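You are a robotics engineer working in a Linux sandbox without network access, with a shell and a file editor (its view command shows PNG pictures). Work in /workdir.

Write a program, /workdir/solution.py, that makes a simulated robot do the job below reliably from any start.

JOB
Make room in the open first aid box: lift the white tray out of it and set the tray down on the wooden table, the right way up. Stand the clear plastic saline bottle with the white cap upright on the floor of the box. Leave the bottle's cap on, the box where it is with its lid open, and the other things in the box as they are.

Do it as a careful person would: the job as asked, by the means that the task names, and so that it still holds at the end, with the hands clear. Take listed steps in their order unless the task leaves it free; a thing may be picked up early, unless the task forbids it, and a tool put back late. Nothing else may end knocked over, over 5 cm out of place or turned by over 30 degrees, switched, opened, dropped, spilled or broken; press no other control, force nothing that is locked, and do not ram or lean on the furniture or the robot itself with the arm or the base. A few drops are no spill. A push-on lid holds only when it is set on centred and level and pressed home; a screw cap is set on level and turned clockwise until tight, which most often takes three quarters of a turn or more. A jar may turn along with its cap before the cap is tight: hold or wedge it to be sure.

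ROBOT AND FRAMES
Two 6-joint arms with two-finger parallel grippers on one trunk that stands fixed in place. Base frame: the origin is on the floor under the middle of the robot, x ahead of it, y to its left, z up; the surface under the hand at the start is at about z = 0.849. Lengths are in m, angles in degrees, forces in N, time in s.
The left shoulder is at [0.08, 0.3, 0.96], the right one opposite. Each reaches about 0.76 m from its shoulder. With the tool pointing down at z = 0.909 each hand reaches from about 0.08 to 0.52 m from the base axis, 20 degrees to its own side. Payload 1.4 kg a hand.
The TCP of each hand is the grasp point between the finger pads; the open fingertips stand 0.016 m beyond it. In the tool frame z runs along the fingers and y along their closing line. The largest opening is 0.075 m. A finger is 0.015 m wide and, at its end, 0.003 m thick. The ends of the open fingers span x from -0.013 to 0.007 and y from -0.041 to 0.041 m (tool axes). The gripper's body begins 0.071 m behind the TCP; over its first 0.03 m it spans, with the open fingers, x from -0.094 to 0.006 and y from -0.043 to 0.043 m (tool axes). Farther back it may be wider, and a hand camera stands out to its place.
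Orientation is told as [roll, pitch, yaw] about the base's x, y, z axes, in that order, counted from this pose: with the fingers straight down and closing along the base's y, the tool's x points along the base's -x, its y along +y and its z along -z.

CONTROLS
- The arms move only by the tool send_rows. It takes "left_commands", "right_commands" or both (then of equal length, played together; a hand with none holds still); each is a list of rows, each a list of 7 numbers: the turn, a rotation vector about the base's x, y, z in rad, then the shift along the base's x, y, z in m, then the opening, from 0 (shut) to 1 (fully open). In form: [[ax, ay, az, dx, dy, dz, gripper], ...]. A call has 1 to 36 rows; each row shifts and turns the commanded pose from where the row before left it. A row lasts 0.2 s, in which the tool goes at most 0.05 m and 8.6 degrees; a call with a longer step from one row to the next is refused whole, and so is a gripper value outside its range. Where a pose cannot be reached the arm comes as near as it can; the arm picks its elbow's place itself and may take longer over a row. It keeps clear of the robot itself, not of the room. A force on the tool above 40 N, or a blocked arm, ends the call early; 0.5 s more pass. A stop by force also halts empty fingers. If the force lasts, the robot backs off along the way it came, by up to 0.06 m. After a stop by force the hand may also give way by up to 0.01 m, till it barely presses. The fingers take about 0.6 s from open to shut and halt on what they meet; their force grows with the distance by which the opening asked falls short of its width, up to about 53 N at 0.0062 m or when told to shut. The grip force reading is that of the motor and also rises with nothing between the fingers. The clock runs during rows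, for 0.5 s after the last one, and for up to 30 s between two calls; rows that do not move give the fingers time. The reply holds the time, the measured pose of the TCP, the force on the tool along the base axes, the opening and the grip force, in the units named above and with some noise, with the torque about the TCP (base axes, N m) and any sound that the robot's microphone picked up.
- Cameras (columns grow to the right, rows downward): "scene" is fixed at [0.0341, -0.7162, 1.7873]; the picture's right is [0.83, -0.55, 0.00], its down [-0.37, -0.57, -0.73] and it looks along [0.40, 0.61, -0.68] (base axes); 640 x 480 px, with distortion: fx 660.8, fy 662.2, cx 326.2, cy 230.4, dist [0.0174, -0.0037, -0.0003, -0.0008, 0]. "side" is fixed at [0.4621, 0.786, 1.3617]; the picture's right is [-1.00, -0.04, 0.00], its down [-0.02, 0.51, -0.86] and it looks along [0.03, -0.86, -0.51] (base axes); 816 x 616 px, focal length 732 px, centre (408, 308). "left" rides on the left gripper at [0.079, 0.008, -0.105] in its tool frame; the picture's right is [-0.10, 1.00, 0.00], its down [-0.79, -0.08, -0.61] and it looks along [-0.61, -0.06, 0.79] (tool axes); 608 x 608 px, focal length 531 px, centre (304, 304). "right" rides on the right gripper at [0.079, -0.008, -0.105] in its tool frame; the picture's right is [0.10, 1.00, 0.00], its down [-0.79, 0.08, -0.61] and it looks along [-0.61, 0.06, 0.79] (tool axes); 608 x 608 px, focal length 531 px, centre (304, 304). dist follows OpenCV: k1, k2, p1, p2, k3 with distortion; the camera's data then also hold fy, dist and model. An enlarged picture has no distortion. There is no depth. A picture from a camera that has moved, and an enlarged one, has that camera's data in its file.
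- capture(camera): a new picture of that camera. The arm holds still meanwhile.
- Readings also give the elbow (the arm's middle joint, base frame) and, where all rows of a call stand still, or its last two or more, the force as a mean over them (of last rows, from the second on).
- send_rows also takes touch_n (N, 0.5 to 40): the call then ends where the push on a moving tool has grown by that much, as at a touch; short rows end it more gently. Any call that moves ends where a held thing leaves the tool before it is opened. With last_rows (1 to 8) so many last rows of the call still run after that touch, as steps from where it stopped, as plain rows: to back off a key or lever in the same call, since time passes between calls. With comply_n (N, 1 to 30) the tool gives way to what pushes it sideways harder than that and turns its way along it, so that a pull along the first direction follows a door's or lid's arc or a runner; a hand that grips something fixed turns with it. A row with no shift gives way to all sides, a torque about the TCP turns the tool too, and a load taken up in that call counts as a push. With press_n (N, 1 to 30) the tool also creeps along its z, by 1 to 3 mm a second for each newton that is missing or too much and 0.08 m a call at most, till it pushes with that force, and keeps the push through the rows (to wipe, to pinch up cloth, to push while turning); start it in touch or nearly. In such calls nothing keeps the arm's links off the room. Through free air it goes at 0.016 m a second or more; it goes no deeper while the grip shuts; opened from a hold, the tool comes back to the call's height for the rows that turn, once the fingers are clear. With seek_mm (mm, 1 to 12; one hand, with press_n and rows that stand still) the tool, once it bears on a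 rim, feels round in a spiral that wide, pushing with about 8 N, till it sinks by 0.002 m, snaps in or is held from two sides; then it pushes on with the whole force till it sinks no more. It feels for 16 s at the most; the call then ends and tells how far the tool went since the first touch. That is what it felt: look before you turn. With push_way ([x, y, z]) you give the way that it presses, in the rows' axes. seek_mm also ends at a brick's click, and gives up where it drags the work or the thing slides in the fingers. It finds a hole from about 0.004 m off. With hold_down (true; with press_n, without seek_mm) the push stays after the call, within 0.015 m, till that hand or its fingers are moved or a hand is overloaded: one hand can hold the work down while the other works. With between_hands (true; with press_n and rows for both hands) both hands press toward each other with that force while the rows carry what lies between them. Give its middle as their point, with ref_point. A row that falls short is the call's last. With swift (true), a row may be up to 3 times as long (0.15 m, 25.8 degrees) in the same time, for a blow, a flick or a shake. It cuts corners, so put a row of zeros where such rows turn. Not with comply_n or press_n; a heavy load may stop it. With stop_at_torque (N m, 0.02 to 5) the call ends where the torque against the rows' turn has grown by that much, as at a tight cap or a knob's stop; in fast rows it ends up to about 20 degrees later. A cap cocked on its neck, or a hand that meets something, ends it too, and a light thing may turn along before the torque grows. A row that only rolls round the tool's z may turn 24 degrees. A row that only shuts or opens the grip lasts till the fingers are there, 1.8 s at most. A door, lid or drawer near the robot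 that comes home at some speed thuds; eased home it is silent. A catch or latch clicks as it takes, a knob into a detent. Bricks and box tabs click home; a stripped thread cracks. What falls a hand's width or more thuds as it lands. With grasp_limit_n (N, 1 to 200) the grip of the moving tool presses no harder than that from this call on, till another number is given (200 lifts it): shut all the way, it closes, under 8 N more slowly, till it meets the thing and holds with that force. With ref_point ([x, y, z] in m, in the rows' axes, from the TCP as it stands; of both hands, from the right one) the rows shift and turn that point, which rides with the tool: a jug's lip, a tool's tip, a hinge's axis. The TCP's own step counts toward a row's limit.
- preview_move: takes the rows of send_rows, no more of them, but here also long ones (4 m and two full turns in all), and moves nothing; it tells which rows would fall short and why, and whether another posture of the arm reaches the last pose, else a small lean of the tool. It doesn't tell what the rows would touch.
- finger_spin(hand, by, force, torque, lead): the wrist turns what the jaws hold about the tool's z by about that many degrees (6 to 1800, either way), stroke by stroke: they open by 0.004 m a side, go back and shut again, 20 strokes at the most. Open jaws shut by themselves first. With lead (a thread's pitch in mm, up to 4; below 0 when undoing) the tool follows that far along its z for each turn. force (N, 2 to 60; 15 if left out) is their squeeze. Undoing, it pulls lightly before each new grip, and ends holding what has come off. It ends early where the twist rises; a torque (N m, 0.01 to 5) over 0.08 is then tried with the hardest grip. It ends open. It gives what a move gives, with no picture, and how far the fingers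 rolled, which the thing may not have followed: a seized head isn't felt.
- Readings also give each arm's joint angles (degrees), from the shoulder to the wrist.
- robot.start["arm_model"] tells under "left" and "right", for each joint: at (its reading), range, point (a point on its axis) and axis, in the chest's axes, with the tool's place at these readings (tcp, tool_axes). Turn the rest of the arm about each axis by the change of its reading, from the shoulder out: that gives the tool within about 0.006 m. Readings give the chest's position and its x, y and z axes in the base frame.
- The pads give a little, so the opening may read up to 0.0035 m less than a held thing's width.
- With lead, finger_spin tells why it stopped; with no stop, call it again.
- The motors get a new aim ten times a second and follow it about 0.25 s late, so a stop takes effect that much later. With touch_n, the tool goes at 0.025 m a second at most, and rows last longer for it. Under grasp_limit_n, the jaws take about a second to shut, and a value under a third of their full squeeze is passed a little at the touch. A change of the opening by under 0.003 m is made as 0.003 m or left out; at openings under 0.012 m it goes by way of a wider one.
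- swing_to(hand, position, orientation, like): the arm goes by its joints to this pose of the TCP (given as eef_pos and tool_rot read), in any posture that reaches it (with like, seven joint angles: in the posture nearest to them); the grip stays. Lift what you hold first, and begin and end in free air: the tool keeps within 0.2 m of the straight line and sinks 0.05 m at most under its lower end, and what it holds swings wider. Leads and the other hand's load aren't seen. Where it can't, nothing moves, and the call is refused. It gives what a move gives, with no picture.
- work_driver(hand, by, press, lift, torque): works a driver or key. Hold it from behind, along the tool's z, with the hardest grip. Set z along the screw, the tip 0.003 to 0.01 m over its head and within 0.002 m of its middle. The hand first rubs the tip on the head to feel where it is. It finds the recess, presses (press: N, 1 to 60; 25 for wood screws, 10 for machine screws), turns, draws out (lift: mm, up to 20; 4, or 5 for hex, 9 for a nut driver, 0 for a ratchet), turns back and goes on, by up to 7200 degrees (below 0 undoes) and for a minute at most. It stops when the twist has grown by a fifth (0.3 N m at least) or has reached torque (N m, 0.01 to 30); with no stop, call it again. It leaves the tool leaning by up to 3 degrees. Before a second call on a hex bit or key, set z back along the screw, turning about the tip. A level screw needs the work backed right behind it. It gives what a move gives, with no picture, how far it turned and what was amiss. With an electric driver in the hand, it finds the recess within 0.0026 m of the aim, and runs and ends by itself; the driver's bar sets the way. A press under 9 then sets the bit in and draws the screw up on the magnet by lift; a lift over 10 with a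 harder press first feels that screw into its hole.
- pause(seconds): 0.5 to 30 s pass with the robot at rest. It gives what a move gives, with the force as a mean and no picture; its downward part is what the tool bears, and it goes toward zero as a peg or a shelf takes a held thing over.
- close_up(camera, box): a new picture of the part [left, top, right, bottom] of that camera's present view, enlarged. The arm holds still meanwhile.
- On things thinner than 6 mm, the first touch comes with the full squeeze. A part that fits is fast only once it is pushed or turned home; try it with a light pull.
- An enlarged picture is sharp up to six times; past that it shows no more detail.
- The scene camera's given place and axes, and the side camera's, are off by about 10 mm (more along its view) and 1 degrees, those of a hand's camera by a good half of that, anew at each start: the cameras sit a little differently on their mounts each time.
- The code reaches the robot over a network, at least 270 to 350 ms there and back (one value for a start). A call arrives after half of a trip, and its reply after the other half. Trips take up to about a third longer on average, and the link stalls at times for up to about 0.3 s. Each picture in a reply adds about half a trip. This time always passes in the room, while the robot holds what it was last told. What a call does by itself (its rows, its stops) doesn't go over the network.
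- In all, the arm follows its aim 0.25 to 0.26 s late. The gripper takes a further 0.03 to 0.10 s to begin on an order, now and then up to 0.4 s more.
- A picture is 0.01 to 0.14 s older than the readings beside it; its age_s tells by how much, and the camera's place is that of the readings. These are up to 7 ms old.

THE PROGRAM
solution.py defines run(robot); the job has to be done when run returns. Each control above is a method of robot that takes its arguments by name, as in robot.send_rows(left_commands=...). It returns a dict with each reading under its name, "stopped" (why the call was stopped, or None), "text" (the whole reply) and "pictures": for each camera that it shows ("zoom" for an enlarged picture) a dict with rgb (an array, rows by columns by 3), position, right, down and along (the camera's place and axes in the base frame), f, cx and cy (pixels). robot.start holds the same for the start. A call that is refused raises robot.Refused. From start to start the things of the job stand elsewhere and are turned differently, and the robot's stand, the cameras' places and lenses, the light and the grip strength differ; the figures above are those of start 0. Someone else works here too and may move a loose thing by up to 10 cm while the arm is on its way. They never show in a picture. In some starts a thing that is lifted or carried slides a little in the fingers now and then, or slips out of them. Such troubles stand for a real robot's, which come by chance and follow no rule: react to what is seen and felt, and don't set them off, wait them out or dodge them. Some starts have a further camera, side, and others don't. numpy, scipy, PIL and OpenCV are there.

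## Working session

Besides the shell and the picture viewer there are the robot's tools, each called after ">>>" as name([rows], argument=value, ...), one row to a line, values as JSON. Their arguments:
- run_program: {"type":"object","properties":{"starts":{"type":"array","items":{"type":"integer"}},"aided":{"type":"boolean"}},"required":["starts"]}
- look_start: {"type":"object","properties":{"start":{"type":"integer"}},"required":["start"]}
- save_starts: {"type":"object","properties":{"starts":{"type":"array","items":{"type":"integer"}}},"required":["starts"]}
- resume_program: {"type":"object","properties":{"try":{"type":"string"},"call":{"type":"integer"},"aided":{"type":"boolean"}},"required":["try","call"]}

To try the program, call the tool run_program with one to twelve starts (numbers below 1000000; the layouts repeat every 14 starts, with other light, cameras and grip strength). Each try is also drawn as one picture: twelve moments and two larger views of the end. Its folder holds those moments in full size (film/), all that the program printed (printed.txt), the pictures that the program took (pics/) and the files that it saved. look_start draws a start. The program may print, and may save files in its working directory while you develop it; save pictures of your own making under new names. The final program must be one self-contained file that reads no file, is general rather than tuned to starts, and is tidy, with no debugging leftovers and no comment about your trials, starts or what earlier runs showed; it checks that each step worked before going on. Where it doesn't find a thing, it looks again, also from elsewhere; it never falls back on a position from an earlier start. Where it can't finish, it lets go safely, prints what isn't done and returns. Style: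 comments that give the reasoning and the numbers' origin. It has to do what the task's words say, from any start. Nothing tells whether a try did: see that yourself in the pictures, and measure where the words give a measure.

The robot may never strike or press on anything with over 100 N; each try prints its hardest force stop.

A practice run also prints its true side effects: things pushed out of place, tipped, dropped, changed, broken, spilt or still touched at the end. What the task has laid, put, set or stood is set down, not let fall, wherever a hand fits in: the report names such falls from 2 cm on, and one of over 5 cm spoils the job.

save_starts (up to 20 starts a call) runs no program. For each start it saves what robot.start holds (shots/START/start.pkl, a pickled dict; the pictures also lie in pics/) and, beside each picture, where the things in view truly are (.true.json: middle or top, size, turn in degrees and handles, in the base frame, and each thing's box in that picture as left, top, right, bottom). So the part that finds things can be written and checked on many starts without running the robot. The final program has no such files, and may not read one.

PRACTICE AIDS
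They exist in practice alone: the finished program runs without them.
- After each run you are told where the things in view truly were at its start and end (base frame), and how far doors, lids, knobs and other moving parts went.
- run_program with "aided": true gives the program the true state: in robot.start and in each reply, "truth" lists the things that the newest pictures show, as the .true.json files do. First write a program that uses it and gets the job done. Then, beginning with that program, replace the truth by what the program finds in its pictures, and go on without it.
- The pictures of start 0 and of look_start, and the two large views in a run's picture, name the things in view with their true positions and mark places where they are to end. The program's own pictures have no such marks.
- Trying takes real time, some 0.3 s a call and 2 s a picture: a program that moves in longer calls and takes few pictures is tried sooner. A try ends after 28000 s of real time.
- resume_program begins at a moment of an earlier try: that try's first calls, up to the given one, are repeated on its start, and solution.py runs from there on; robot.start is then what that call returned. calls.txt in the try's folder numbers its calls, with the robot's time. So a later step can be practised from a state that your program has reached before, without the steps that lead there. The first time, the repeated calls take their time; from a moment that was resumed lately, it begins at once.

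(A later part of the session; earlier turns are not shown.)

```bash
cd /workdir/dev; cat src/70_body.py src/80_eyes.py
```

```text
# ----------------------------------------------------------------------------
# Moving and taking pictures.
# ----------------------------------------------------------------------------

class Body:
    PARK = np.array([0.0, -50, 120, 55, 90, 0])  # folded back, high and off the table
    # From the readings: the degrees by which each joint trails its aim because of friction,
    # the degrees by which it yields to a newton metre, and the things' weights in N.
    FRICTION = np.array([0.15, 0.6, 0.5, 0.4, 0.2, 0.2])
    YIELD = np.array([0.7, 0.7, 0.9, 5, 5, 5])
    WEIGHT = {None: 0, "tray": 0.4, "bottle": 1.8}
    TRIM = np.repeat([0.05, 0.015], 3)  # at most, in rad and m: a blocked arm must not push on
    # Squeezes in N. The firm one is over ten times the bottle's weight, and far from the 53 N
    # at hand. The light one bears the bottle too, but lets it turn between the pads.
    FIRM, LIGHT = 22, 6

    def __init__(self, robot, world, space):
        self.robot, self.world, self.space = robot, world, space
        # Rows count from the commanded pose, so that is kept here.
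        self.command = {hand: arm.tool(arm.read_joints(robot.start))
                        for hand, arm in world.arms.items()}
        # The command leads the joints for friction and for the weight borne. What the tool
        # still misses by is learnt as a trim.
        self.drag, self.trim = ({hand: np.zeros(6) for hand in HANDS} for _ in range(2))
        self.borne = {hand: 0 for hand in HANDS}
        self.gap = {hand: FULL_GAP for hand in HANDS}
        self.squeeze = {hand: self.FIRM for hand in HANDS}
        self.fixed_cameras = sorted(set(robot.start["pictures"]) - set(HANDS))

    def command_for(self, hand, joints):
        """The pose to command so that the joints come to read these angles."""
        arm = self.world.arms[hand]
        lead = self.drag[hand] - self.YIELD * self.borne[hand] * arm.levers(joints)
        return stepped(arm.tool(joints + lead), self.trim[hand])

    def play(self, hand, commands, **options):
        """Send one row for each commanded pose."""
        for first in range(0, len(commands), 36):
            poses = [self.command[hand], *commands[first:first + 36]]
            rows = [[*step_between(a, b).tolist(), float(self.gap[hand] / FULL_GAP)]
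                    for a, b in zip(poses, poses[1:])]
            try:
                reply = self.robot.send_rows(**{f"{hand}_commands": rows}, **options)
            except self.robot.Refused as refusal:
                raise Trouble(f"a move was refused: {refusal}") from refusal
            self.world.follow(reply)
            self.command[hand] = poses[-1]
            if reply["stopped"] or "out of reach" in reply["text"]:
                # The robot then counts on from where the arm has got to.
                self.trim[hand] = np.zeros(6)
                self.command[hand] = self.command_for(hand, self.world.arms[hand].read_joints(reply))
                raise Trouble(reply["stopped"] or f"the {hand} arm fell short")

    def trace(self, hand, postures, pace, touching=False):
        """Pass through true postures, easing in and out, at about pace metres a row.

        With touching, the load is expected to come to rest on something on the way.
        """
        arm, errors = self.world.arms[hand], self.world.joint_errors(hand)
        path = np.vstack([np.linspace(a, b, int(np.abs(a - b).max()) + 2)
                          for a, b in zip(postures, postures[1:])])
        poses = [arm.tool(joints) for joints in path]
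        steps = np.array([step_between(a, b) for a, b in zip(poses, poses[1:])])
        # A row may go 0.05 m or 0.15 rad, so a radian counts as a third of a metre.
        run = np.r_[0, np.cumsum(np.maximum(norm(steps[:, :3], axis=1) / 3,
                                            norm(steps[:, 3:], axis=1)) + 1e-9)]
        times = np.linspace(0, 1, int(run[-1] / pace) + 3)
        eased = run[-1] * times ** 2 * (3 - 2 * times)
        path = np.stack([np.interp(eased, run, angles) for angles in path.T], 1) - errors
        weight, commands = 0 if touching else self.WEIGHT[self.world.load(hand)], []
        for before, joints in zip(path, path[1:]):
            self.drag[hand] = np.clip(self.drag[hand] + 0.7 * (joints - before),
                                      -self.FRICTION, self.FRICTION)
            self.borne[hand] += np.clip(weight - self.borne[hand], -0.3, 0.3)
            commands.append(self.command_for(hand, joints))
        self.play(hand, commands + commands[-1:])
        miss = step_between(self.world.frame(hand), poses[-1])
        if norm(miss[3:]) > 0.03:  # friction and a load account for a centimetre or so
            raise Trouble(f"something is in the {hand} hand's way")
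        if not touching:  # part of a miss is chance, so only part of it is learnt
            self.trim[hand] = np.clip(self.trim[hand] + 0.7 * miss, -self.TRIM, self.TRIM)

    def straight(self, hand, tool, pace, touching=False):
        """Take the tool toward a true pose in a straight line. Returns the step that is left."""
        start = self.world.frame(hand)
        step = step_between(start, tool)
        self.trace(hand, [self.posture(hand, stepped(start, step * part))
                          for part in np.linspace(0, 1, 9)], pace, touching)
        return step_between(self.world.frame(hand), tool)

    def posture(self, hand, tool):
        joints = self.world.arms[hand].joints(tool, spare=-3)
        if joints is None:
            raise Trouble(f"the {hand} arm can't reach")
        return joints

    def move(self, hand, tool, within=0.015, pace=0.008):
        """A straight move, repeated till friction leaves the tool within that distance."""
        trim, rest = self.trim[hand], step_between(self.world.frame(hand), tool)
        for _ in range(4):
            if norm(rest[3:]) + 0.1 * norm(rest[:3]) < within:  # a load is about 0.1 m long
                return
            asked, rest = rest[3:], self.straight(hand, tool, pace)
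            if norm(asked - rest[3:]) < 0.4 * (norm(asked) - 0.012):  # it has hardly moved
                self.trim[hand] = trim
                raise Trouble(f"something is in the {hand} hand's way")

    def travel(self, hand, joints):
        self.trace(hand, self.space.route(hand, joints), 0.016 if self.world.load(hand) else 0.028)

    def is_parked(self, hand):
        return norm(self.world.joints(hand) - self.PARK) < 8

    def park(self, hand):
        if not self.is_parked(hand):
            self.travel(hand, self.PARK)

    def park_free_hands(self):
        for hand in HANDS:
            if not self.world.load(hand):
                self.park(hand)

    def rise(self, hand):
        """Go straight up till the hand is higher than the bottle, wherever that stands."""
        path = self.space.way_up(hand, self.world.joints(hand), 0.2)
        lowest = [np.min(balls[:, 2] - balls[:, 3])
                  for balls in (self.space.bulk(hand, joints) for joints in path)]
        enough = self.world.frame("table")[2, 3] + BOTTLE_HEIGHT + self.space.MARGIN
        last = np.argmax(np.minimum(lowest, enough))
        if last:
            self.trace(hand, path[:last + 1], 0.012)

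    def fingers(self, hand, gap, squeeze=None):
        """Open or shut the fingers, and wait for them. The squeeze stays unless one is given."""
        self.gap[hand], self.squeeze[hand] = min(gap, FULL_GAP), squeeze or self.squeeze[hand]
        self.play(hand, [self.command[hand]] * 4, grasp_limit_n=self.squeeze[hand])

    def picture(self, camera, middle=None, radius=None):
        """A camera's picture; a fixed one's is enlarged round a ball, if that is given."""
        if radius and camera not in HANDS:
            lens = self.robot.start["pictures"][camera]
            *across, depth = carry(inv(self.world.frame(f"{camera} camera")), middle)
            scale, size = lens["f"] / depth, np.array(np.shape(lens["rgb"])[1::-1])
            # Threefold at most: beyond that, rounded white edges blur over too many pixels.
            half = size / 2 * np.clip(2 * scale * radius / size[1], 1 / 3, 1)
            centre = np.clip(scale * np.array(across) + (lens["cx"], lens["cy"]), half, size - half)
            if half[0] < 0.45 * size[0]:
                box = np.r_[centre - half, centre + half].astype(int).tolist()
                reply = self.robot.close_up(camera=camera, box=box)
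                return Picture(camera, reply["pictures"]["zoom"])
        return Picture(camera, self.robot.capture(camera=camera)["pictures"][camera])


# ----------------------------------------------------------------------------
# Looking for things and for room.
# ----------------------------------------------------------------------------

def tipped(tilts, step):
    """Turns that tip a thing by each of the tilts, every way, about step degrees apart."""
    for tilt in tilts:
        ways = int(1 + 360 / step * np.sin(np.radians(tilt)))
        for way in np.linspace(0, 360, ways, endpoint=False):
            yield turn("z", way) @ turn("y", tilt) @ turn("z", -way)


def bottle_attitudes(tilts, floor):
    """The bottle with its foot's edge on a floor, and its middle over the origin."""
    return [pose(axes, (*-(axes @ Bottle.MIDDLE)[:2], floor + BOTTLE_RADIUS * norm(axes[:2, 2])))
            for axes in tipped(tilts, 7)]


def tray_attitudes(yaw):
    """The tray fallen on the box: the steeper it lies, the farther it has dipped in."""
    return [pose(axes @ turn("z", yaw + off), UP * (BOX_RIM - 0.05 * norm(axes[:2, 2])))
            for axes in tipped(range(0, 51, 10), 14) for off in range(-24, 25, 8)]


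class Eyes:
    def __init__(self, world, space, body):
        self.world, self.space, self.body = world, space, body
        self.calibrated = set()  # the hands whose camera has had a good sight of the box
        self.fallen = set()      # the things that have left the fingers, and may lie any way

    def picture_of(self, camera, name):
        """A new picture of a known thing; the box, if in view, steadies a hand's camera."""
        picture = self.body.picture(camera, self.world.middle(name), SHAPES[name].SIZE + 0.03)
        if camera in HANDS:
            self.steady(picture)
        return picture

    def look(self, camera, name):
        return self.world.sight(self.picture_of(camera, name), name)

    def steady(self, picture):
        """Learn where a hand's camera is from the box. Seen flat, its rings run together."""
        world = self.world
        return ("box" in world.things()
                and (world.frame(f"{picture.camera} camera")[2, 3]
                     > world.frame("box")[2, 3] + BOX_RIM + 0.06)
                and world.sight(picture, "box", stray=0))

    def confirm(self, name):
        """True if a fixed camera sees the thing, False if one should, else None."""
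        sights = [self.look(camera, name) for camera in self.body.fixed_cameras]
        return max((sight for sight in sights if sight is not None), default=None)

    def view_with(self, hand, target, distance, eye):
        """A picture of a place from a free hand, or None if it can't be had."""
        if self.world.load(hand):
            return None
        if not self.world.load(other_hand(hand)):
            self.body.park(other_hand(hand))
        joints = self.space.viewpoint(hand, target, distance, eye)
        if joints is None:
            return None
        self.body.travel(hand, joints)
        if self.body.gap[hand] < FULL_GAP:  # open fingers leave the picture's middle free
            self.body.fingers(hand, FULL_GAP)
        return self.body.picture(hand)

    def calibrate(self, hand):
        """Show an arm much of the box first: an unsure camera could mistake a corner of it."""
        for distance in (0.3, 0.38):
            if hand not in self.calibrated and "box" in self.world.things():
                target = carry(self.world.frame("box"), (0, 0.03 * self.world.arms[hand].side, 0.1))
                picture = self.view_with(hand, target, distance, (-1, 0, 3))
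                if picture and self.steady(picture):
                    self.calibrated.add(hand)

    def view(self, target, distance=0.33, eye=UP):
        """A picture of a place from the nearer hand that can take it, or None."""
        for hand in sorted(HANDS, key=lambda hand: norm(self.world.arms[hand].base - target)):
            self.calibrate(hand)
            picture = self.view_with(hand, target, distance, eye)
            if picture:
                self.steady(picture)
                return picture
        return None

    def locate(self, name):
        """Bring a thing's pose up to date, from as many views as it takes."""
        world = self.world
        if name in world.things() and (self.confirm(name) or self.inspect(name)):
            return
        for camera in [] if name in self.fallen else self.body.fixed_cameras:
            world.forget(name)
            if self.search(name, camera) and self.confirm(name):
                return
        world.forget(name)
        spots = [(0.5, y) for y in (-0.15, 0.1, 0.35, -0.4)]
        for spot in [world.lost_at[name], *spots] if name in world.lost_at else spots:
            if self.search_closely(name, np.array(spot)) and self.inspect(name):
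                return
            world.forget(name)
        raise Trouble(f"the {name} is nowhere to be seen")

    def inspect(self, name):
        """A close look at a known thing with a hand's camera."""
        picture = self.view(self.world.middle(name), 0.28, (-1, 0, 2))
        return picture and self.world.sight(picture, name)

    def guesses(self, picture, name, low, high, any_way):
        """Where a picture suggests that a thing is, between two corners on the table."""
        world, guesses = self.world, []
        middle = np.r_[np.add(low, high) / 2, TABLE_Z + 0.05]
        # The search's steps of 5 mm must come to no more than a few pixels.
        while picture.focal[0] / norm(world.frame(f"{picture.camera} camera")[:3, 3] - middle) > 1100:
            picture = picture.halved()

        def scan(parent, attitudes, *region):
            frames = world.guesses(picture, name, attitudes, *region)
            guesses.extend((picture, parent, frame) for frame in frames)

        # The box's lid opens away from the robot.
        yaws = {"box": range(-60, 61, 6), "tray": range(0, 360, 8), "bottle": [0]}[name]
        scan("table", [pose(turn("z", yaw)) for yaw in yaws], low, high)
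        if any_way and name != "box":
            box = world.frame("box")
            inside = (np.maximum(low, box[:2, 3] - (0.06, 0.1)),
                      np.minimum(high, box[:2, 3] + (0.06, 0.1)), 0.06)
            if name == "tray":
                scan("askew", tray_attitudes(heading(box[:, 0])), *inside)
            else:
                scan("table", bottle_attitudes([90], 0), low, high)
                scan("box", bottle_attitudes([0], BOX_FLOOR), *inside)
                scan("askew", bottle_attitudes(range(8, 65, 8), BOX_FLOOR), *inside)
        return guesses

    def seats(self, picture):
        """Guesses for the tray on the box's ledge."""
        return [(picture, "box", self.world.frame("box") @ pose(turn("z", yaw), (0, y, BOX_LEDGE)))
                for yaw in (0, 180) for y in np.linspace(-1, 1, 11) * TRAY_SEAT * MM]

    def search(self, name, camera):
        """Find a thing that stands as it should, with one fixed camera."""
        if name == "tray":
            picture = self.picture_of(camera, "box")
            if self.world.adopt(name, self.seats(picture), [picture], least=0):
                return True
        picture = self.body.picture(camera)
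        guesses = self.guesses(picture, name, self.space.LOW, self.space.HIGH, any_way=False)
        return self.world.adopt(name, guesses, [picture], least=0)

    def search_closely(self, name, spot):
        """Find a thing that may lie any way, round a spot. So many poses take several views."""
        target = np.r_[spot, TABLE_Z + 0.05]
        pictures = [self.view(target, 0.38, (-1, 0, 3)),
                    *(self.body.picture(camera, target, 0.2) for camera in self.body.fixed_cameras)]
        pictures, guesses = [picture for picture in pictures if picture], []
        for picture in pictures:
            guesses += self.guesses(picture, name, spot - 0.2, spot + 0.2, any_way=True)
        if name == "tray":
            guesses += self.seats(pictures[0])
        return self.world.adopt(name, guesses, pictures, least=0.12)

    def see_load(self, hand, name, pressed=0):
        """See how a thing sits in the fingers. False if it seems not to be there.

        It may have turned toward hanging, or by as many degrees as it has been pressed round.
        """
        world = self.world
        pictures = [self.picture_of(camera, name) for camera in (hand, *self.body.fixed_cameras)]
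        twin = world.twin()
        weights = twin.weigh_all(pictures, name, stray=1)
        if min(weights) < 0 or sum(weights) < 0.1:
            grip = world.grip(name)
            down, middle = -world.frame(hand)[2, :3], carry(grip, SHAPES[name].MIDDLE)
            swing = pressed or heading((middle[::2] @ down[::2], np.cross(middle, down)[1]))
            frames = [shifted(world.frame(hand) @ pivoted(grip, degrees), -slide * UP)
                      for degrees in np.linspace(0, swing, int(abs(swing) / 8) + 1)
                      for slide in (2 * MM, 10 * MM)]
            if world.adopt(name, list(product(pictures, [hand], frames)), pictures,
                           least=max(1.2 * sum(weights), 0) + 0.03):
                return True
        if sum(weights) >= 0:
            world.become(twin)
        return sum(weights) >= 0

    def survey_table(self, places):
        """Look down on the table at some places, given in the box's frame."""
        world, views = self.world, []
        for x, y in places:
            picture = self.view(carry(world.frame("box"), (x, y, 0)), 0.36)
            if picture:
                views.append((picture,
                              inv(world.frame("box")) @ world.frame(f"{picture.camera} camera")))
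        # Later sights still shift the whole estimate, so the views are tied to the box.
        for picture, camera in views:
            self.space.map_table(picture, world.frame("box") @ camera)
        self.body.park_free_hands()
        self.glance_at_table()

    def glance_at_table(self):
        for camera in self.body.fixed_cameras:
            self.space.map_table(self.body.picture(camera), self.world.frame(f"{camera} camera"))

    def survey_floor(self):
        """Look down into both ends of the box."""
        self.space.floor.mark(covered=True)
        for y in (0.075, -0.075):
            picture = self.view(carry(self.world.frame("box"), (0, y, 0)))
            if picture:
                self.space.map_floor(picture)
        self.body.park_free_hands()
```

```bash
cd /workdir/dev; cat src/50_world.py src/60_space.py
```

```text
# ----------------------------------------------------------------------------
# What is where: one Kalman filter over the things, the cameras and the joints.
# ----------------------------------------------------------------------------

HANDS = ("left", "right")
TABLE_Z = 0.849  # about, says the task; the stand's height varies by a centimetre or so

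# How well how many edge points match, at which twist from the expected pose, and what that
# tells the filter.
Fit = namedtuple("Fit", "quality count twist information evidence")


def other_hand(hand):
    return HANDS[hand == "left"]


def on_top_spread(degrees, metres):
    """Uncertainty of a thing that stands on something level: it slides and turns only."""
    return spread((0.1, 0.1, degrees), np.array([metres, metres, 0.3 * MM]))


class World:
    """Frames hang from parents, and each has six error terms in the filter's state.

    The box is rigid and stands level, so each sight of it tells where the camera
    truly is. That calibrates the cameras' mounts and the joints' offsets, and with
    them where the fingers truly are.
    """

    # Degrees: a joint's lasting offset, and its play and sag, which change with the
    # posture. Together they make the 2 to 6 degrees that the task names.
    OFFSET = np.array([0.5, 0.6, 0.6, 2.0, 2.0, 2.0])
    PLAY = np.array([0.15, 0.15, 0.15, 0.3, 0.4, 0.4])
    SIGHT_NOISE = spread(0.15, 0.5 * MM)  # what the shapes themselves are off by
    # The least match that counts as seeing a thing, beyond that of its surroundings.
    SEEN = 0.21
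    FOUND = 0.29  # a search tries many places, so its best has to match better

    def __init__(self, start):
        self.arms = {hand: Arm(hand, start) for hand in HANDS}
        self.reading = start
        self.slots, self.links, self.lost_at = {}, {}, {}
        self.state, self.covariance = np.zeros(0), np.zeros((0, 0))
        self.put("table", None, pose(at=UP * TABLE_Z), spread(0, UP * 0.012))
        for hand in HANDS:
            self.believe(hand, np.diag(self.OFFSET ** 2))
            self.believe(f"{hand} play", np.diag(self.PLAY ** 2))
        for camera, data in start["pictures"].items():
            axes = Rotation.from_matrix(np.c_[data["right"], data["down"], data["along"]])
            # The task gives 1 degree and 10 mm, more along the view; half that on a hand.
            doubt = spread(1.0, np.array([8, 8, 16]) * MM) / (4 if camera in HANDS else 1)
            self.put(f"{camera} camera", camera if camera in HANDS else None,
                     pose(axes.as_matrix(), data["position"]), doubt)

    # -- the filter

    def believe(self, name, covariance):
        """Start six error terms afresh."""
        if name not in self.slots:
            self.slots[name] = slice(len(self.state), len(self.state) + 6)
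            self.state, self.covariance = np.pad(self.state, (0, 6)), np.pad(self.covariance, (0, 6))
        slot = self.slots[name]
        self.state[slot] = self.covariance[slot] = self.covariance[:, slot] = 0
        self.covariance[slot, slot] = covariance

    def twin(self):
        """A copy on which to try a guess."""
        twin = copy(self)
        vars(twin).update({key: copy(value) for key, value in vars(self).items()})
        return twin

    def become(self, twin):
        vars(self).update(vars(twin))

    def put(self, name, parent, frame, covariance):
        """Hang a frame, given in the base frame, from a parent."""
        self.links[name] = parent, inv(self.frame(parent)) @ frame
        self.believe(name, covariance)

    def take(self, hand, name):
        """From now on the thing goes with the hand."""
        self.put(name, hand, self.frame(name), 0)
        self.believe(name, self.leeway(name) / 4)

    def release(self, name, parent):
        """From now on the thing stands level on the table, or on the box's floor."""
        local = inv(self.frame(parent)) @ self.frame(name)
        level = pose(turn("z", heading(local[:, 0])), (*local[:2, 3], BOX_FLOOR * (parent == "box")))
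        self.put(name, parent, self.frame(parent) @ level, on_top_spread(2, 3 * MM))

    def leeway(self, name):
        """How far a thing may have been nudged, or slid in the fingers, since last seen."""
        parent, frame = self.parent(name), self.frame(name)
        if (name, parent) == ("tray", "box"):  # it can only slide along the ledge
            return spread(0.2, np.array([0.4, 5, 0.3]) * MM)
        if parent in HANDS:
            return spread_about(inv(self.grip(name)), spread((3, 5, 3), np.array([4, 2, 4]) * MM))
        middle = inv(frame) @ pose(at=self.middle(name))
        return spread_about(middle, spread(4, np.array([5, 5, 8]) * MM) if parent == "askew"
                            else on_top_spread(2, 5 * MM))

    def forget(self, name):
        """A thing's place is no longer known, nor that of what it holds."""
        for thing in reversed(self.things()):
            if name in (thing, self.parent(thing)):
                self.lost_at[thing] = self.middle(thing)[:2]
                del self.links[thing]

    def things(self):
        return [name for name in SHAPES if name in self.links]

    def parent(self, name):
        """The table, the box or a hand; "askew" if it rests on edges; None if unknown."""
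        return self.links.get(name, [None])[0]

    def load(self, hand):
        """The name of what the hand holds, or None."""
        return next((name for name in SHAPES if self.parent(name) == hand), None)

    def grip(self, name):
        """A held thing's pose in the tool's frame."""
        return inv(self.frame(self.parent(name))) @ self.frame(name)

    def joint_errors(self, hand, state=None):
        state = self.state if state is None else state
        return state[self.slots[hand]] + state[self.slots[f"{hand} play"]]

    def joints(self, hand, state=None):
        """The true joint angles."""
        return self.arms[hand].read_joints(self.reading) + self.joint_errors(hand, state)

    def frame(self, name, state=None):
        """The true pose of a hand, a camera or a thing."""
        state = self.state if state is None else state
        if name in (None, "askew"):
            return np.eye(4)
        if name in HANDS:
            return self.arms[name].tool(self.joints(name, state))
        parent, nominal = self.links[name]
        return self.frame(parent, state) @ nominal @ twist(state[self.slots[name]])

    def middle(self, name):
        return carry(self.frame(name), SHAPES[name].MIDDLE)

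    def follow(self, reading):
        """Take new readings. What is known of the play fades as the arm moves on."""
        for hand, arm in self.arms.items():
            kept = np.exp(-norm(arm.read_joints(reading) - arm.read_joints(self.reading)) / 80)
            slot = self.slots[f"{hand} play"]
            self.state[slot] *= kept
            self.covariance[slot] *= kept
            self.covariance[:, slot] *= kept
            self.covariance[slot, slot] += (1 - kept ** 2) * np.diag(self.PLAY ** 2)
        self.reading = reading

    def predict(self, picture, name):
        """A frame as the camera should see it, and how that depends on the state."""
        def seen(state):
            return inv(self.frame(f"{picture.camera} camera", state)) @ self.frame(name, state)

        expected = seen(self.state)
        changes = inv(expected) @ np.array([seen(self.state + d)
                                            for d in np.eye(len(self.state)) * 1e-5])
        return expected, np.c_[rotation_vector(changes[:, :3, :3]), changes[:, :3, 3]].T / 1e-5

    def learn(self, name, slopes, fit, leeway):
        """Update the state from a fit. If only a move of the thing explains it, allow that."""
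        def solve(prior):
            found = np.linalg.solve(inv(prior) + fit.information, fit.evidence)
            return found, found @ fit.evidence  # the latter is the drop in chi squared

        prior = slopes @ self.covariance @ slopes.T + self.SIGHT_NOISE
        if solve(prior + leeway)[1] - solve(prior)[1] > 25:  # five standard deviations
            self.covariance[self.slots[name], self.slots[name]] += leeway
            prior = slopes @ self.covariance @ slopes.T + self.SIGHT_NOISE
        gain = self.covariance @ slopes.T @ inv(prior)
        self.state += gain @ solve(prior)[0]
        self.covariance -= gain @ (prior - inv(inv(prior) + fit.information)) @ gain.T
        self.covariance = (self.covariance + self.covariance.T) / 2

    # -- what hides what

    def arm_balls(self, hand):
        arm = self.arms[hand]
        return arm.balls(self.joints(hand), arm.read_gap(self.reading))

    def hand_mask(self, picture):
        """The pixels of a hand camera's picture that show the hand itself."""
        hand = picture.camera
        tool = inv(self.frame(f"{hand} camera")) @ self.frame(hand)
        finger = np.vstack([[(6, 26, -70), (6, 23, -50)], FINGER, [(-90, 5, -62)]]) * MM
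        finger += (0, self.arms[hand].read_gap(self.reading) / 2, 0)
        slide = np.array([(6, -90, -62), (6, 90, -62), (6, 90, -110), (6, -90, -110)]) * MM
        mask = np.zeros(picture.rgb.shape[:2], np.uint8)
        for corners in (finger, finger * (1, -1, 1), slide):
            cv2.fillPoly(mask, [np.rint(picture.project(carry(tool, corners))).astype(np.int32)], 1)
        return cv2.dilate(mask, np.ones((11, 11))) > 0

    def in_sight(self, picture, points, but=None):
        """Which points (base frame) lie in the picture, hidden by no arm and no other thing."""
        camera = self.frame(f"{picture.camera} camera")
        local = carry(inv(camera), points)
        pixels = picture.project(local)
        shown = picture.contains(pixels) & (local[:, 2] > 0.03)
        if picture.camera in HANDS:
            columns, rows = np.rint(pixels[shown]).astype(int).T
            shown[shown] = ~self.hand_mask(picture)[rows, columns]
        lengths = norm(points - camera[:3, 3], axis=1, keepdims=True)
        rays = (points - camera[:3, 3]) / lengths
        for hand in set(HANDS) - {picture.camera}:
            balls = self.arm_balls(hand)
            centres = balls[:, :3] - camera[:3, 3]
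            along = rays[shown] @ centres.T
            near = (centres ** 2).sum(1) - along ** 2 < (balls[:, 3] + 4 * MM) ** 2
            shown[shown] = ~np.any(near & (along > 0) & (along < lengths[shown]), axis=1)
        for name in set(self.things()) - {but}:
            # Walk each line of sight past the thing, in steps finer than the box's wall is thick.
            size = SHAPES[name].SIZE
            nearest = rays[shown] @ (self.middle(name) - camera[:3, 3])
            walk = np.minimum(nearest[:, None] + np.arange(-size, size, 5 * MM),
                              lengths[shown] - 4 * MM)
            walk = camera[:3, 3] + rays[shown, None] * walk[..., None]
            depth = SHAPES[name].distance(carry(inv(self.frame(name)), walk))
            shown[shown] = np.all(depth > -0.5 * MM, axis=1)
        return shown

    # -- seeing things

    def fit(self, picture, edges_at, expected, doubt, tries=5):
        """Match edges to a picture near an expected pose."""
        edges = edges_at(expected)
        fits = [Fit(0, len(edges), np.zeros(6), None, None)]
        if len(edges) < 20:
            return fits[0]
        # Poses drawn from the uncertainty are scored roughly; the best are refined.
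        draws = np.random.default_rng(0).normal(size=(4000, 6)) @ np.linalg.cholesky(doubt).T
        draws *= np.linspace(0.2, 1.5, len(draws))[:, None]
        some = edges[::len(edges) // 150 + 1]
        moves = (Rotation.from_rotvec(draws[:, :3]).as_matrix() - np.eye(3)) @ some[:, :3].T
        moves = (moves.transpose(0, 2, 1) + draws[:, None, 3:]) @ expected[:3, :3].T
        order = np.argsort(-picture.coarse_scores(expected, some, moves))
        stiffness = inv(doubt)
        for first in [np.zeros(6), *draws[order[:tries]]]:
            frame = expected @ twist(first)
            for reaches in ((6, 5, 4, 4, 3, 3, 3), (2, 2, 2, 1.5, 1.5, 1.5, 1, 1, 1)):
                shown = edges_at(frame)
                if len(shown) < max(20, len(edges) // 2):
                    break
                for reach in reaches:
                    information, pull = picture.pull(frame, shown, reach)
                    so_far = untwist(inv(expected) @ frame)
                    frame = frame @ twist(np.linalg.solve(information + stiffness,
                                                          pull - stiffness @ so_far))
            else:
                # A pose far out in the uncertainty has to match a little better.
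                quality = picture.match(frame, shown) - 0.001 * so_far @ stiffness @ so_far
                evidence = information @ so_far + pull
                fits.append(Fit(quality, len(shown), so_far, information, evidence))
        return max(fits, key=lambda fit: fit.quality)

    def fit_thing(self, picture, name, expected, doubt, tries):
        camera = self.frame(f"{picture.camera} camera")

        def edges_at(frame):
            edges = SHAPES[name].edges(inv(frame)[:3, 3])
            return edges[self.in_sight(picture, carry(camera @ frame, edges[:, :3]), name)]

        return self.fit(picture, edges_at, expected, doubt, tries)

    def share(self, picture, name):
        """The part of a thing's edges that the picture should show."""
        frame = self.frame(name)
        edges = SHAPES[name].edges(carry(inv(frame), self.frame(f"{picture.camera} camera")[:3, 3]))
        return self.in_sight(picture, carry(frame, edges[:, :3]), name).sum() / max(len(edges), 1)

    def weigh(self, picture, name, stray):
        """Look for a thing where it should be, within stray times its leeway, and learn from it.

        Returns the weight of evidence: above 0 if the thing is seen, below 0 if it isn't there,
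        0 if the picture can't tell. A good and full view gives about 0.3.
        """
        # A small piece of outline would match something else. A hand's camera is so near
        # that less of it will do.
        if self.share(picture, name) < (0.2 if picture.camera in HANDS else 0.4):
            return 0
        expected, slopes = self.predict(picture, name)
        leeway = stray ** 2 * self.leeway(name)
        doubt = 2 * slopes @ self.covariance @ slopes.T + self.SIGHT_NOISE + leeway
        fit = self.fit_thing(picture, name, expected, doubt, 8)
        excess = fit.quality - (self.FOUND if name == "box" else self.SEEN)
        if excess > 0:
            self.learn(name, slopes, fit, leeway)
        return excess * fit.count / SHAPES[name].POINTS

    def sight(self, picture, name, stray=1):
        """True if the thing is seen, False if it isn't there, None if the picture can't tell."""
        weight = self.weigh(picture, name, stray)
        return bool(weight > 0) if weight else None

    def weigh_all(self, pictures, name, stray):
        """The same for pictures of one moment. Once one has shown the thing, it has no leeway."""
        weights = []
        for picture in pictures:
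            weights.append(self.weigh(picture, name, stray * (max(weights, default=0) <= 0)))
        return weights

    def sight_fingers(self, picture):
        """The fingers in a hand's own picture tell how its camera sits on the hand."""
        hand = picture.camera
        edges = finger_edges(self.arms[hand].read_gap(self.reading))
        expected, slopes = self.predict(picture, hand)
        fit = self.fit(picture,
                       lambda frame: edges[picture.contains(picture.outline(frame, edges)[0])],
                       expected, slopes @ self.covariance @ slopes.T + self.SIGHT_NOISE)
        if fit.quality > 0.5:  # black fingers stand out far better than white things
            self.learn(hand, slopes, fit, leeway=0)

    def guesses(self, picture, name, attitudes, low, high, tile=0.08):
        """Where over a part of the table a thing may be, in one of these attitudes."""
        shape, pitch = SHAPES[name], 0.005
        camera, table = self.frame(f"{picture.camera} camera"), self.frame("table")
        ticks = np.arange(-tile / 2, tile / 2, pitch)
        shifts = np.array([(x, y, 0) for x, y in product(ticks, ticks)])
        moves, found = (shifts @ camera[:3, :3])[:, None], []
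        tiles = (np.arange(a + tile / 2, b + tile / 2, tile) for a, b in zip(low, high))
        for x, y in product(*tiles):
            best = (0, None)
            for attitude in attitudes:
                place = table @ shifted(attitude, (x, y, 0))
                frame = inv(camera) @ place
                if picture.contains(picture.project(carry(frame, shape.MIDDLE) + moves)).any():
                    edges = shape.edges(inv(frame)[:3, 3])
                    scores = picture.coarse_scores(frame, edges[::len(edges) // 130 + 1], moves)
                    if scores.max() > best[0]:
                        best = scores.max(), shifted(place, shifts[scores.argmax()])
            if best[0]:
                found.append(best)
        return [place for _, place in sorted(found, key=lambda guess: -guess[0])[:12]]

    def refine(self, picture, name, parent, frame):
        """How well a rough guess can be made to match one picture, and a twin that holds it."""
        twin = self.twin()
        twin.put(name, parent, frame, 0)
        # A mostly hidden outline would match the rim of whatever hides it.
        if parent not in HANDS and not (twin.share(picture, name) > 0.5
                                        and twin.colourless(picture, name)):
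            return 0, twin
        expected, slopes = twin.predict(picture, name)
        doubt = slopes @ twin.covariance @ slopes.T + self.SIGHT_NOISE + twin.leeway(name)
        fit = twin.fit_thing(picture, name, expected, doubt, 2)
        own_part = twin.leeway(name) @ inv(doubt) @ fit.twist  # the rest is the camera's
        twin.put(name, parent, frame @ twist(own_part), 4 * twin.leeway(name))
        return (fit.quality >= self.FOUND) * (fit.quality - self.SEEN) * fit.count, twin

    def adopt(self, name, guesses, pictures, least):
        """Put a thing at the guess that has most support from the pictures, if that is enough.

        A guess is the picture that suggested it, a parent and a pose.
        """
        refined = [(*self.refine(picture, name, *guess), picture.camera)
                   for picture, *guess in guesses]
        best = None
        for merit, twin, camera in sorted(refined, key=lambda entry: -entry[0])[:6]:
            if merit > 0:
                in_order = sorted(pictures, key=lambda picture: picture.camera != camera)
                support = sum(twin.weigh_all(in_order, name, stray=0))
                # A thing that is free to tilt always fits a little better.
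                support *= 0.85 if twin.parent(name) == "askew" else 1
                if support > least:
                    best, least = twin, support
        if best:
            self.become(best)
        return best is not None

    def colourless(self, picture, name):
        """The saline bottle is clear above its label; a brown one or bare wood is not."""
        if name != "bottle":
            return True
        frame = inv(self.frame(f"{picture.camera} camera")) @ self.frame(name)
        red, _, blue = picture.colours(carry(frame, np.linspace(0.08, 0.115, 8)[:, None] * UP)).T
        return np.median(red / blue) < 1.3


# ----------------------------------------------------------------------------
# Where there is room, and ways for the arms through it.
# ----------------------------------------------------------------------------

class Trouble(Exception):
    """A step did not work out; the message says how."""


def tints(colours):
    """Brightness, yellowness and redness as logarithms: shade changes the first only."""
    red, green, blue = np.log(colours).T
    return np.c_[np.log(colours.mean(1)), (red + green) / 2 - blue, red - green]


class Surface:
    """The cells of a level surface that have been seen bare."""

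    def __init__(self, low, high, z, cell):
        self.low, self.cell = np.array(low), cell
        grid = np.meshgrid(*(np.arange(a, b, cell) for a, b in zip(low, high)), z, indexing="ij")
        self.points = np.stack(grid, -1).reshape(-1, 3)
        self.bare = np.zeros(grid[0].shape[:2], bool)
        self.mark()

    def patches(self, cells):
        """The cells as a map, without specks and hairlines."""
        return ndimage.binary_opening(cells.reshape(self.bare.shape), np.ones((3, 3)))

    def mark(self, bare=False, covered=False):
        self.bare = (self.bare | bare) & np.logical_not(covered)
        bare = np.pad(self.bare, 1)
        depth = ndimage.distance_transform_edt(bare) - ndimage.distance_transform_edt(~bare)
        self.room = (depth[1:-1, 1:-1] - 0.5) * self.cell

    def room_at(self, points):
        """Distance to the nearest cell that isn't known to be bare."""
        cells = (points[..., :2] - self.low) / self.cell
        return ndimage.map_coordinates(self.room, np.moveaxis(cells, -1, 0), order=1,
                                       mode="nearest")


class Space:
    MARGIN = 0.025   # kept clear on the way: the arm strays up to a centimetre from its aim
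    CLUTTER = 0.035  # height granted to whatever lies where the table wasn't seen bare
    LOW, HIGH = (0.22, -0.56), (0.86, 0.56)  # the part of the room that the work needs

    def __init__(self, world):
        self.world = world
        self.table = Surface(self.LOW, self.HIGH, 0, 5 * MM)
        self.floor = Surface((-0.064, -0.118), (0.064, 0.118), BOX_FLOOR, 2 * MM)
        self.wood = {}  # what each fixed camera saw as wood last time

    def map_table(self, picture, camera):
        """Mark the table's cells that show wood."""
        local = carry(inv(camera) @ self.world.frame("table"), self.table.points)
        # The table's front edge is wood too, and seems to lie beyond the top. Unlike the
        # top, it doesn't also show behind a point 3 cm lower.
        layers = [local, local - 0.03 * UP @ camera[:3, :3]]
        shown = np.all([picture.contains(picture.project(points)) for points in layers], axis=0)
        top, below = (tints(picture.colours(points)) for points in layers)
        yellow = shown & (top[:, 1] > 0.25)  # wood has about 0.5, white and grey things 0
        if yellow.sum() < 200:
            return
        usual = np.median(top[yellow], axis=0)
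        wood = np.all([(tint[:, 0] > usual[0] - 1.1) & (tint[:, 1] > 0.55 * usual[1])
                       & (np.abs(tint[:, 2] - usual[2]) < 0.14) for tint in (top, below)], axis=0)
        covered = False
        if picture.camera in self.wood:
            gone = self.wood[picture.camera] & (top[:, 1] < 0.3 * usual[1])
            gone[gone] = self.world.in_sight(picture, carry(camera, local[gone]))
            covered = self.table.patches(gone)
        if picture.camera not in HANDS:
            self.wood[picture.camera] = wood & shown
        self.table.mark(self.table.patches(wood & shown), covered)

    def map_under(self, name):
        """What stands on the table stands on a bare part, and counts by its own shape."""
        if self.world.parent(name) == "table":
            local = carry(inv(self.world.frame(name)) @ self.world.frame("table"),
                          self.table.points + 0.02 * UP)
            self.table.mark((SHAPES[name].distance(local) < 0.015).reshape(self.table.bare.shape))

    def map_floor(self, picture):
        """Mark the cells of the box's floor that show white."""
        box = inv(self.world.frame(f"{picture.camera} camera")) @ self.world.frame("box")
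        white = np.median(tints(picture.colours(carry(box, Box.LEDGE[:, :3]))), axis=0)
        local = carry(box, self.floor.points)
        tint = tints(picture.colours(local)) - white
        bare = (picture.contains(picture.project(local)) & (ring_width(self.floor.points) < 0.062)
                & (tint[:, 0] > -0.7) & (norm(tint[:, 1:], axis=1) < 0.12))
        self.floor.mark(self.floor.patches(bare))

    def distance(self, points, but=()):
        """From the table, what lies on it, and the known things except those named."""
        local = carry(inv(self.world.frame("table")), points)
        distances = [local[..., 2], self.HIGH[1] + self.MARGIN - np.abs(points[..., 1]),
                     np.hypot(np.maximum(self.table.room_at(local), 0),
                              np.maximum(local[..., 2] - self.CLUTTER, 0))]
        return np.minimum(np.min(distances, axis=0), self.things_distance(points, but))

    def things_distance(self, points, but=()):
        distances = [np.ones(points.shape[:-1])]
        for name in set(self.world.things()) - set(but):
            local = carry(inv(self.world.frame(name)), points)
            distances.append(SHAPES[name].distance(local))
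            if name == "box":
                distances.append(Box.fittings_distance(local))
        return np.min(distances, axis=0)

    def bulk(self, hand, joints, gap=None, but=()):
        """Balls that cover an arm, and its load unless that is named in but."""
        world, arm, load = self.world, self.world.arms[hand], self.world.load(hand)
        balls = arm.balls(joints, arm.read_gap(world.reading) if gap is None else gap)
        if load in (None, *but):
            return balls
        return np.vstack([balls, carry_balls(arm.tool(joints) @ world.grip(load), LOAD_BALLS[load])])

    def clearance(self, hand, path, gap=None, but=()):
        """The least room round an arm and its load over some postures.

        The things named in but count neither as obstacles nor as a load.
        """
        world, load = self.world, self.world.load(hand)
        balls = np.vstack([self.bulk(hand, joints, gap, but) for joints in path])
        other = world.arm_balls(other_hand(hand))
        distances = np.minimum(self.distance(balls[:, :3], (*but, load)),
                               (cdist(balls[:, :3], other[:, :3]) - other[:, 3]).min(1))
        return np.min(distances - balls[:, 3])

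    def way_up(self, hand, joints, height):
        """Postures a centimetre apart, straight up from this one, leaning where reach demands."""
        arm, path = self.world.arms[hand], [joints]
        axis = np.cross(arm.tool(joints)[:3, 3] - arm.base, UP)
        steps = [np.r_[np.radians(lean) * axis / norm(axis), 0.01 * UP] for lean in (0, 2, 4, 6)]
        for _ in range(round(height / 0.01)):
            higher = [arm.joints(stepped(arm.tool(path[-1]), step), -2) for step in steps]
            path += [joints for joints in higher if joints is not None][:1]
        return path

    def route(self, hand, goal):
        """Postures to pass on the way to a goal: directly, or over what stands between."""
        arm, start = self.world.arms[hand], self.world.joints(hand)

        def raised(joints):
            # Shoulder back and elbow up; the wrist undoes that, so a load stays level.
            for lift, bend in product((0, -10, -22, -38), (0, -12, 12, 28)):
                via = joints + (0, lift, bend, -lift - bend, 0, 0)
                if lift or bend <= 0:
                    yield np.clip(via, *arm.limits.T) if lift or bend else joints
            yield from self.way_up(hand, joints, 0.12)[4::4]

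        @cache
        def passable(a, b, margin):
            steps = int(np.abs(np.subtract(a, b)).max() / 2.5) + 2
            return self.clearance(hand, np.linspace(a, b, steps)) >= margin

        # Near an end that is itself tight, it is enough not to get any tighter.
        first, last = (min(self.MARGIN, self.clearance(hand, [end]) - 2 * MM)
                       for end in (start, goal))
        routes = [[start, a, b, goal] for a, b in product(raised(start), raised(goal))]
        for route in sorted(routes, key=lambda route: norm(np.diff(route, axis=0), axis=1).sum()):
            middle = min(first if route[1] is start else self.MARGIN,
                         last if route[2] is goal else self.MARGIN, self.MARGIN)
            if all(passable(tuple(a), tuple(b), margin) for a, b, margin
                   in zip(route, route[1:], (first, max(middle, 0.7 * self.MARGIN), last))):
                return route
        raise Trouble(f"the {hand} arm has no free way")

    def viewpoint(self, hand, target, distance, eye=UP):
        """A posture whose camera sees the target, as nearly as it can from that side."""
        arm = self.world.arms[hand]
        mount = inv(self.world.frame(f"{hand} camera")) @ self.world.frame(hand)
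        # The fingers fill the picture's lower half, so the target goes 13 degrees higher.
        mount = pose(turn("x", -13)) @ mount
        postures = []
        for slope, bearing, roll in product(range(0, 61, 6), range(-90, 91, 15),
                                            range(-90, 91, 15)):
            axes = turn("z", bearing) @ turn("y", -slope) @ TOOL_DOWN @ turn("z", 90 + roll)
            joints = arm.joints(pose(axes, target - distance * axes[:, 2]) @ mount, spare=3)
            if joints is not None:
                awkward = norm(joints[4:] - (90, 0)) / 600
                postures.append((norm(axes[:, 2] + eye / norm(eye)) + awkward, joints))
        for _, joints in sorted(postures, key=lambda posture: posture[0]):
            if self.clearance(hand, [joints]) > self.MARGIN + 0.01:
                return joints
        return None
```

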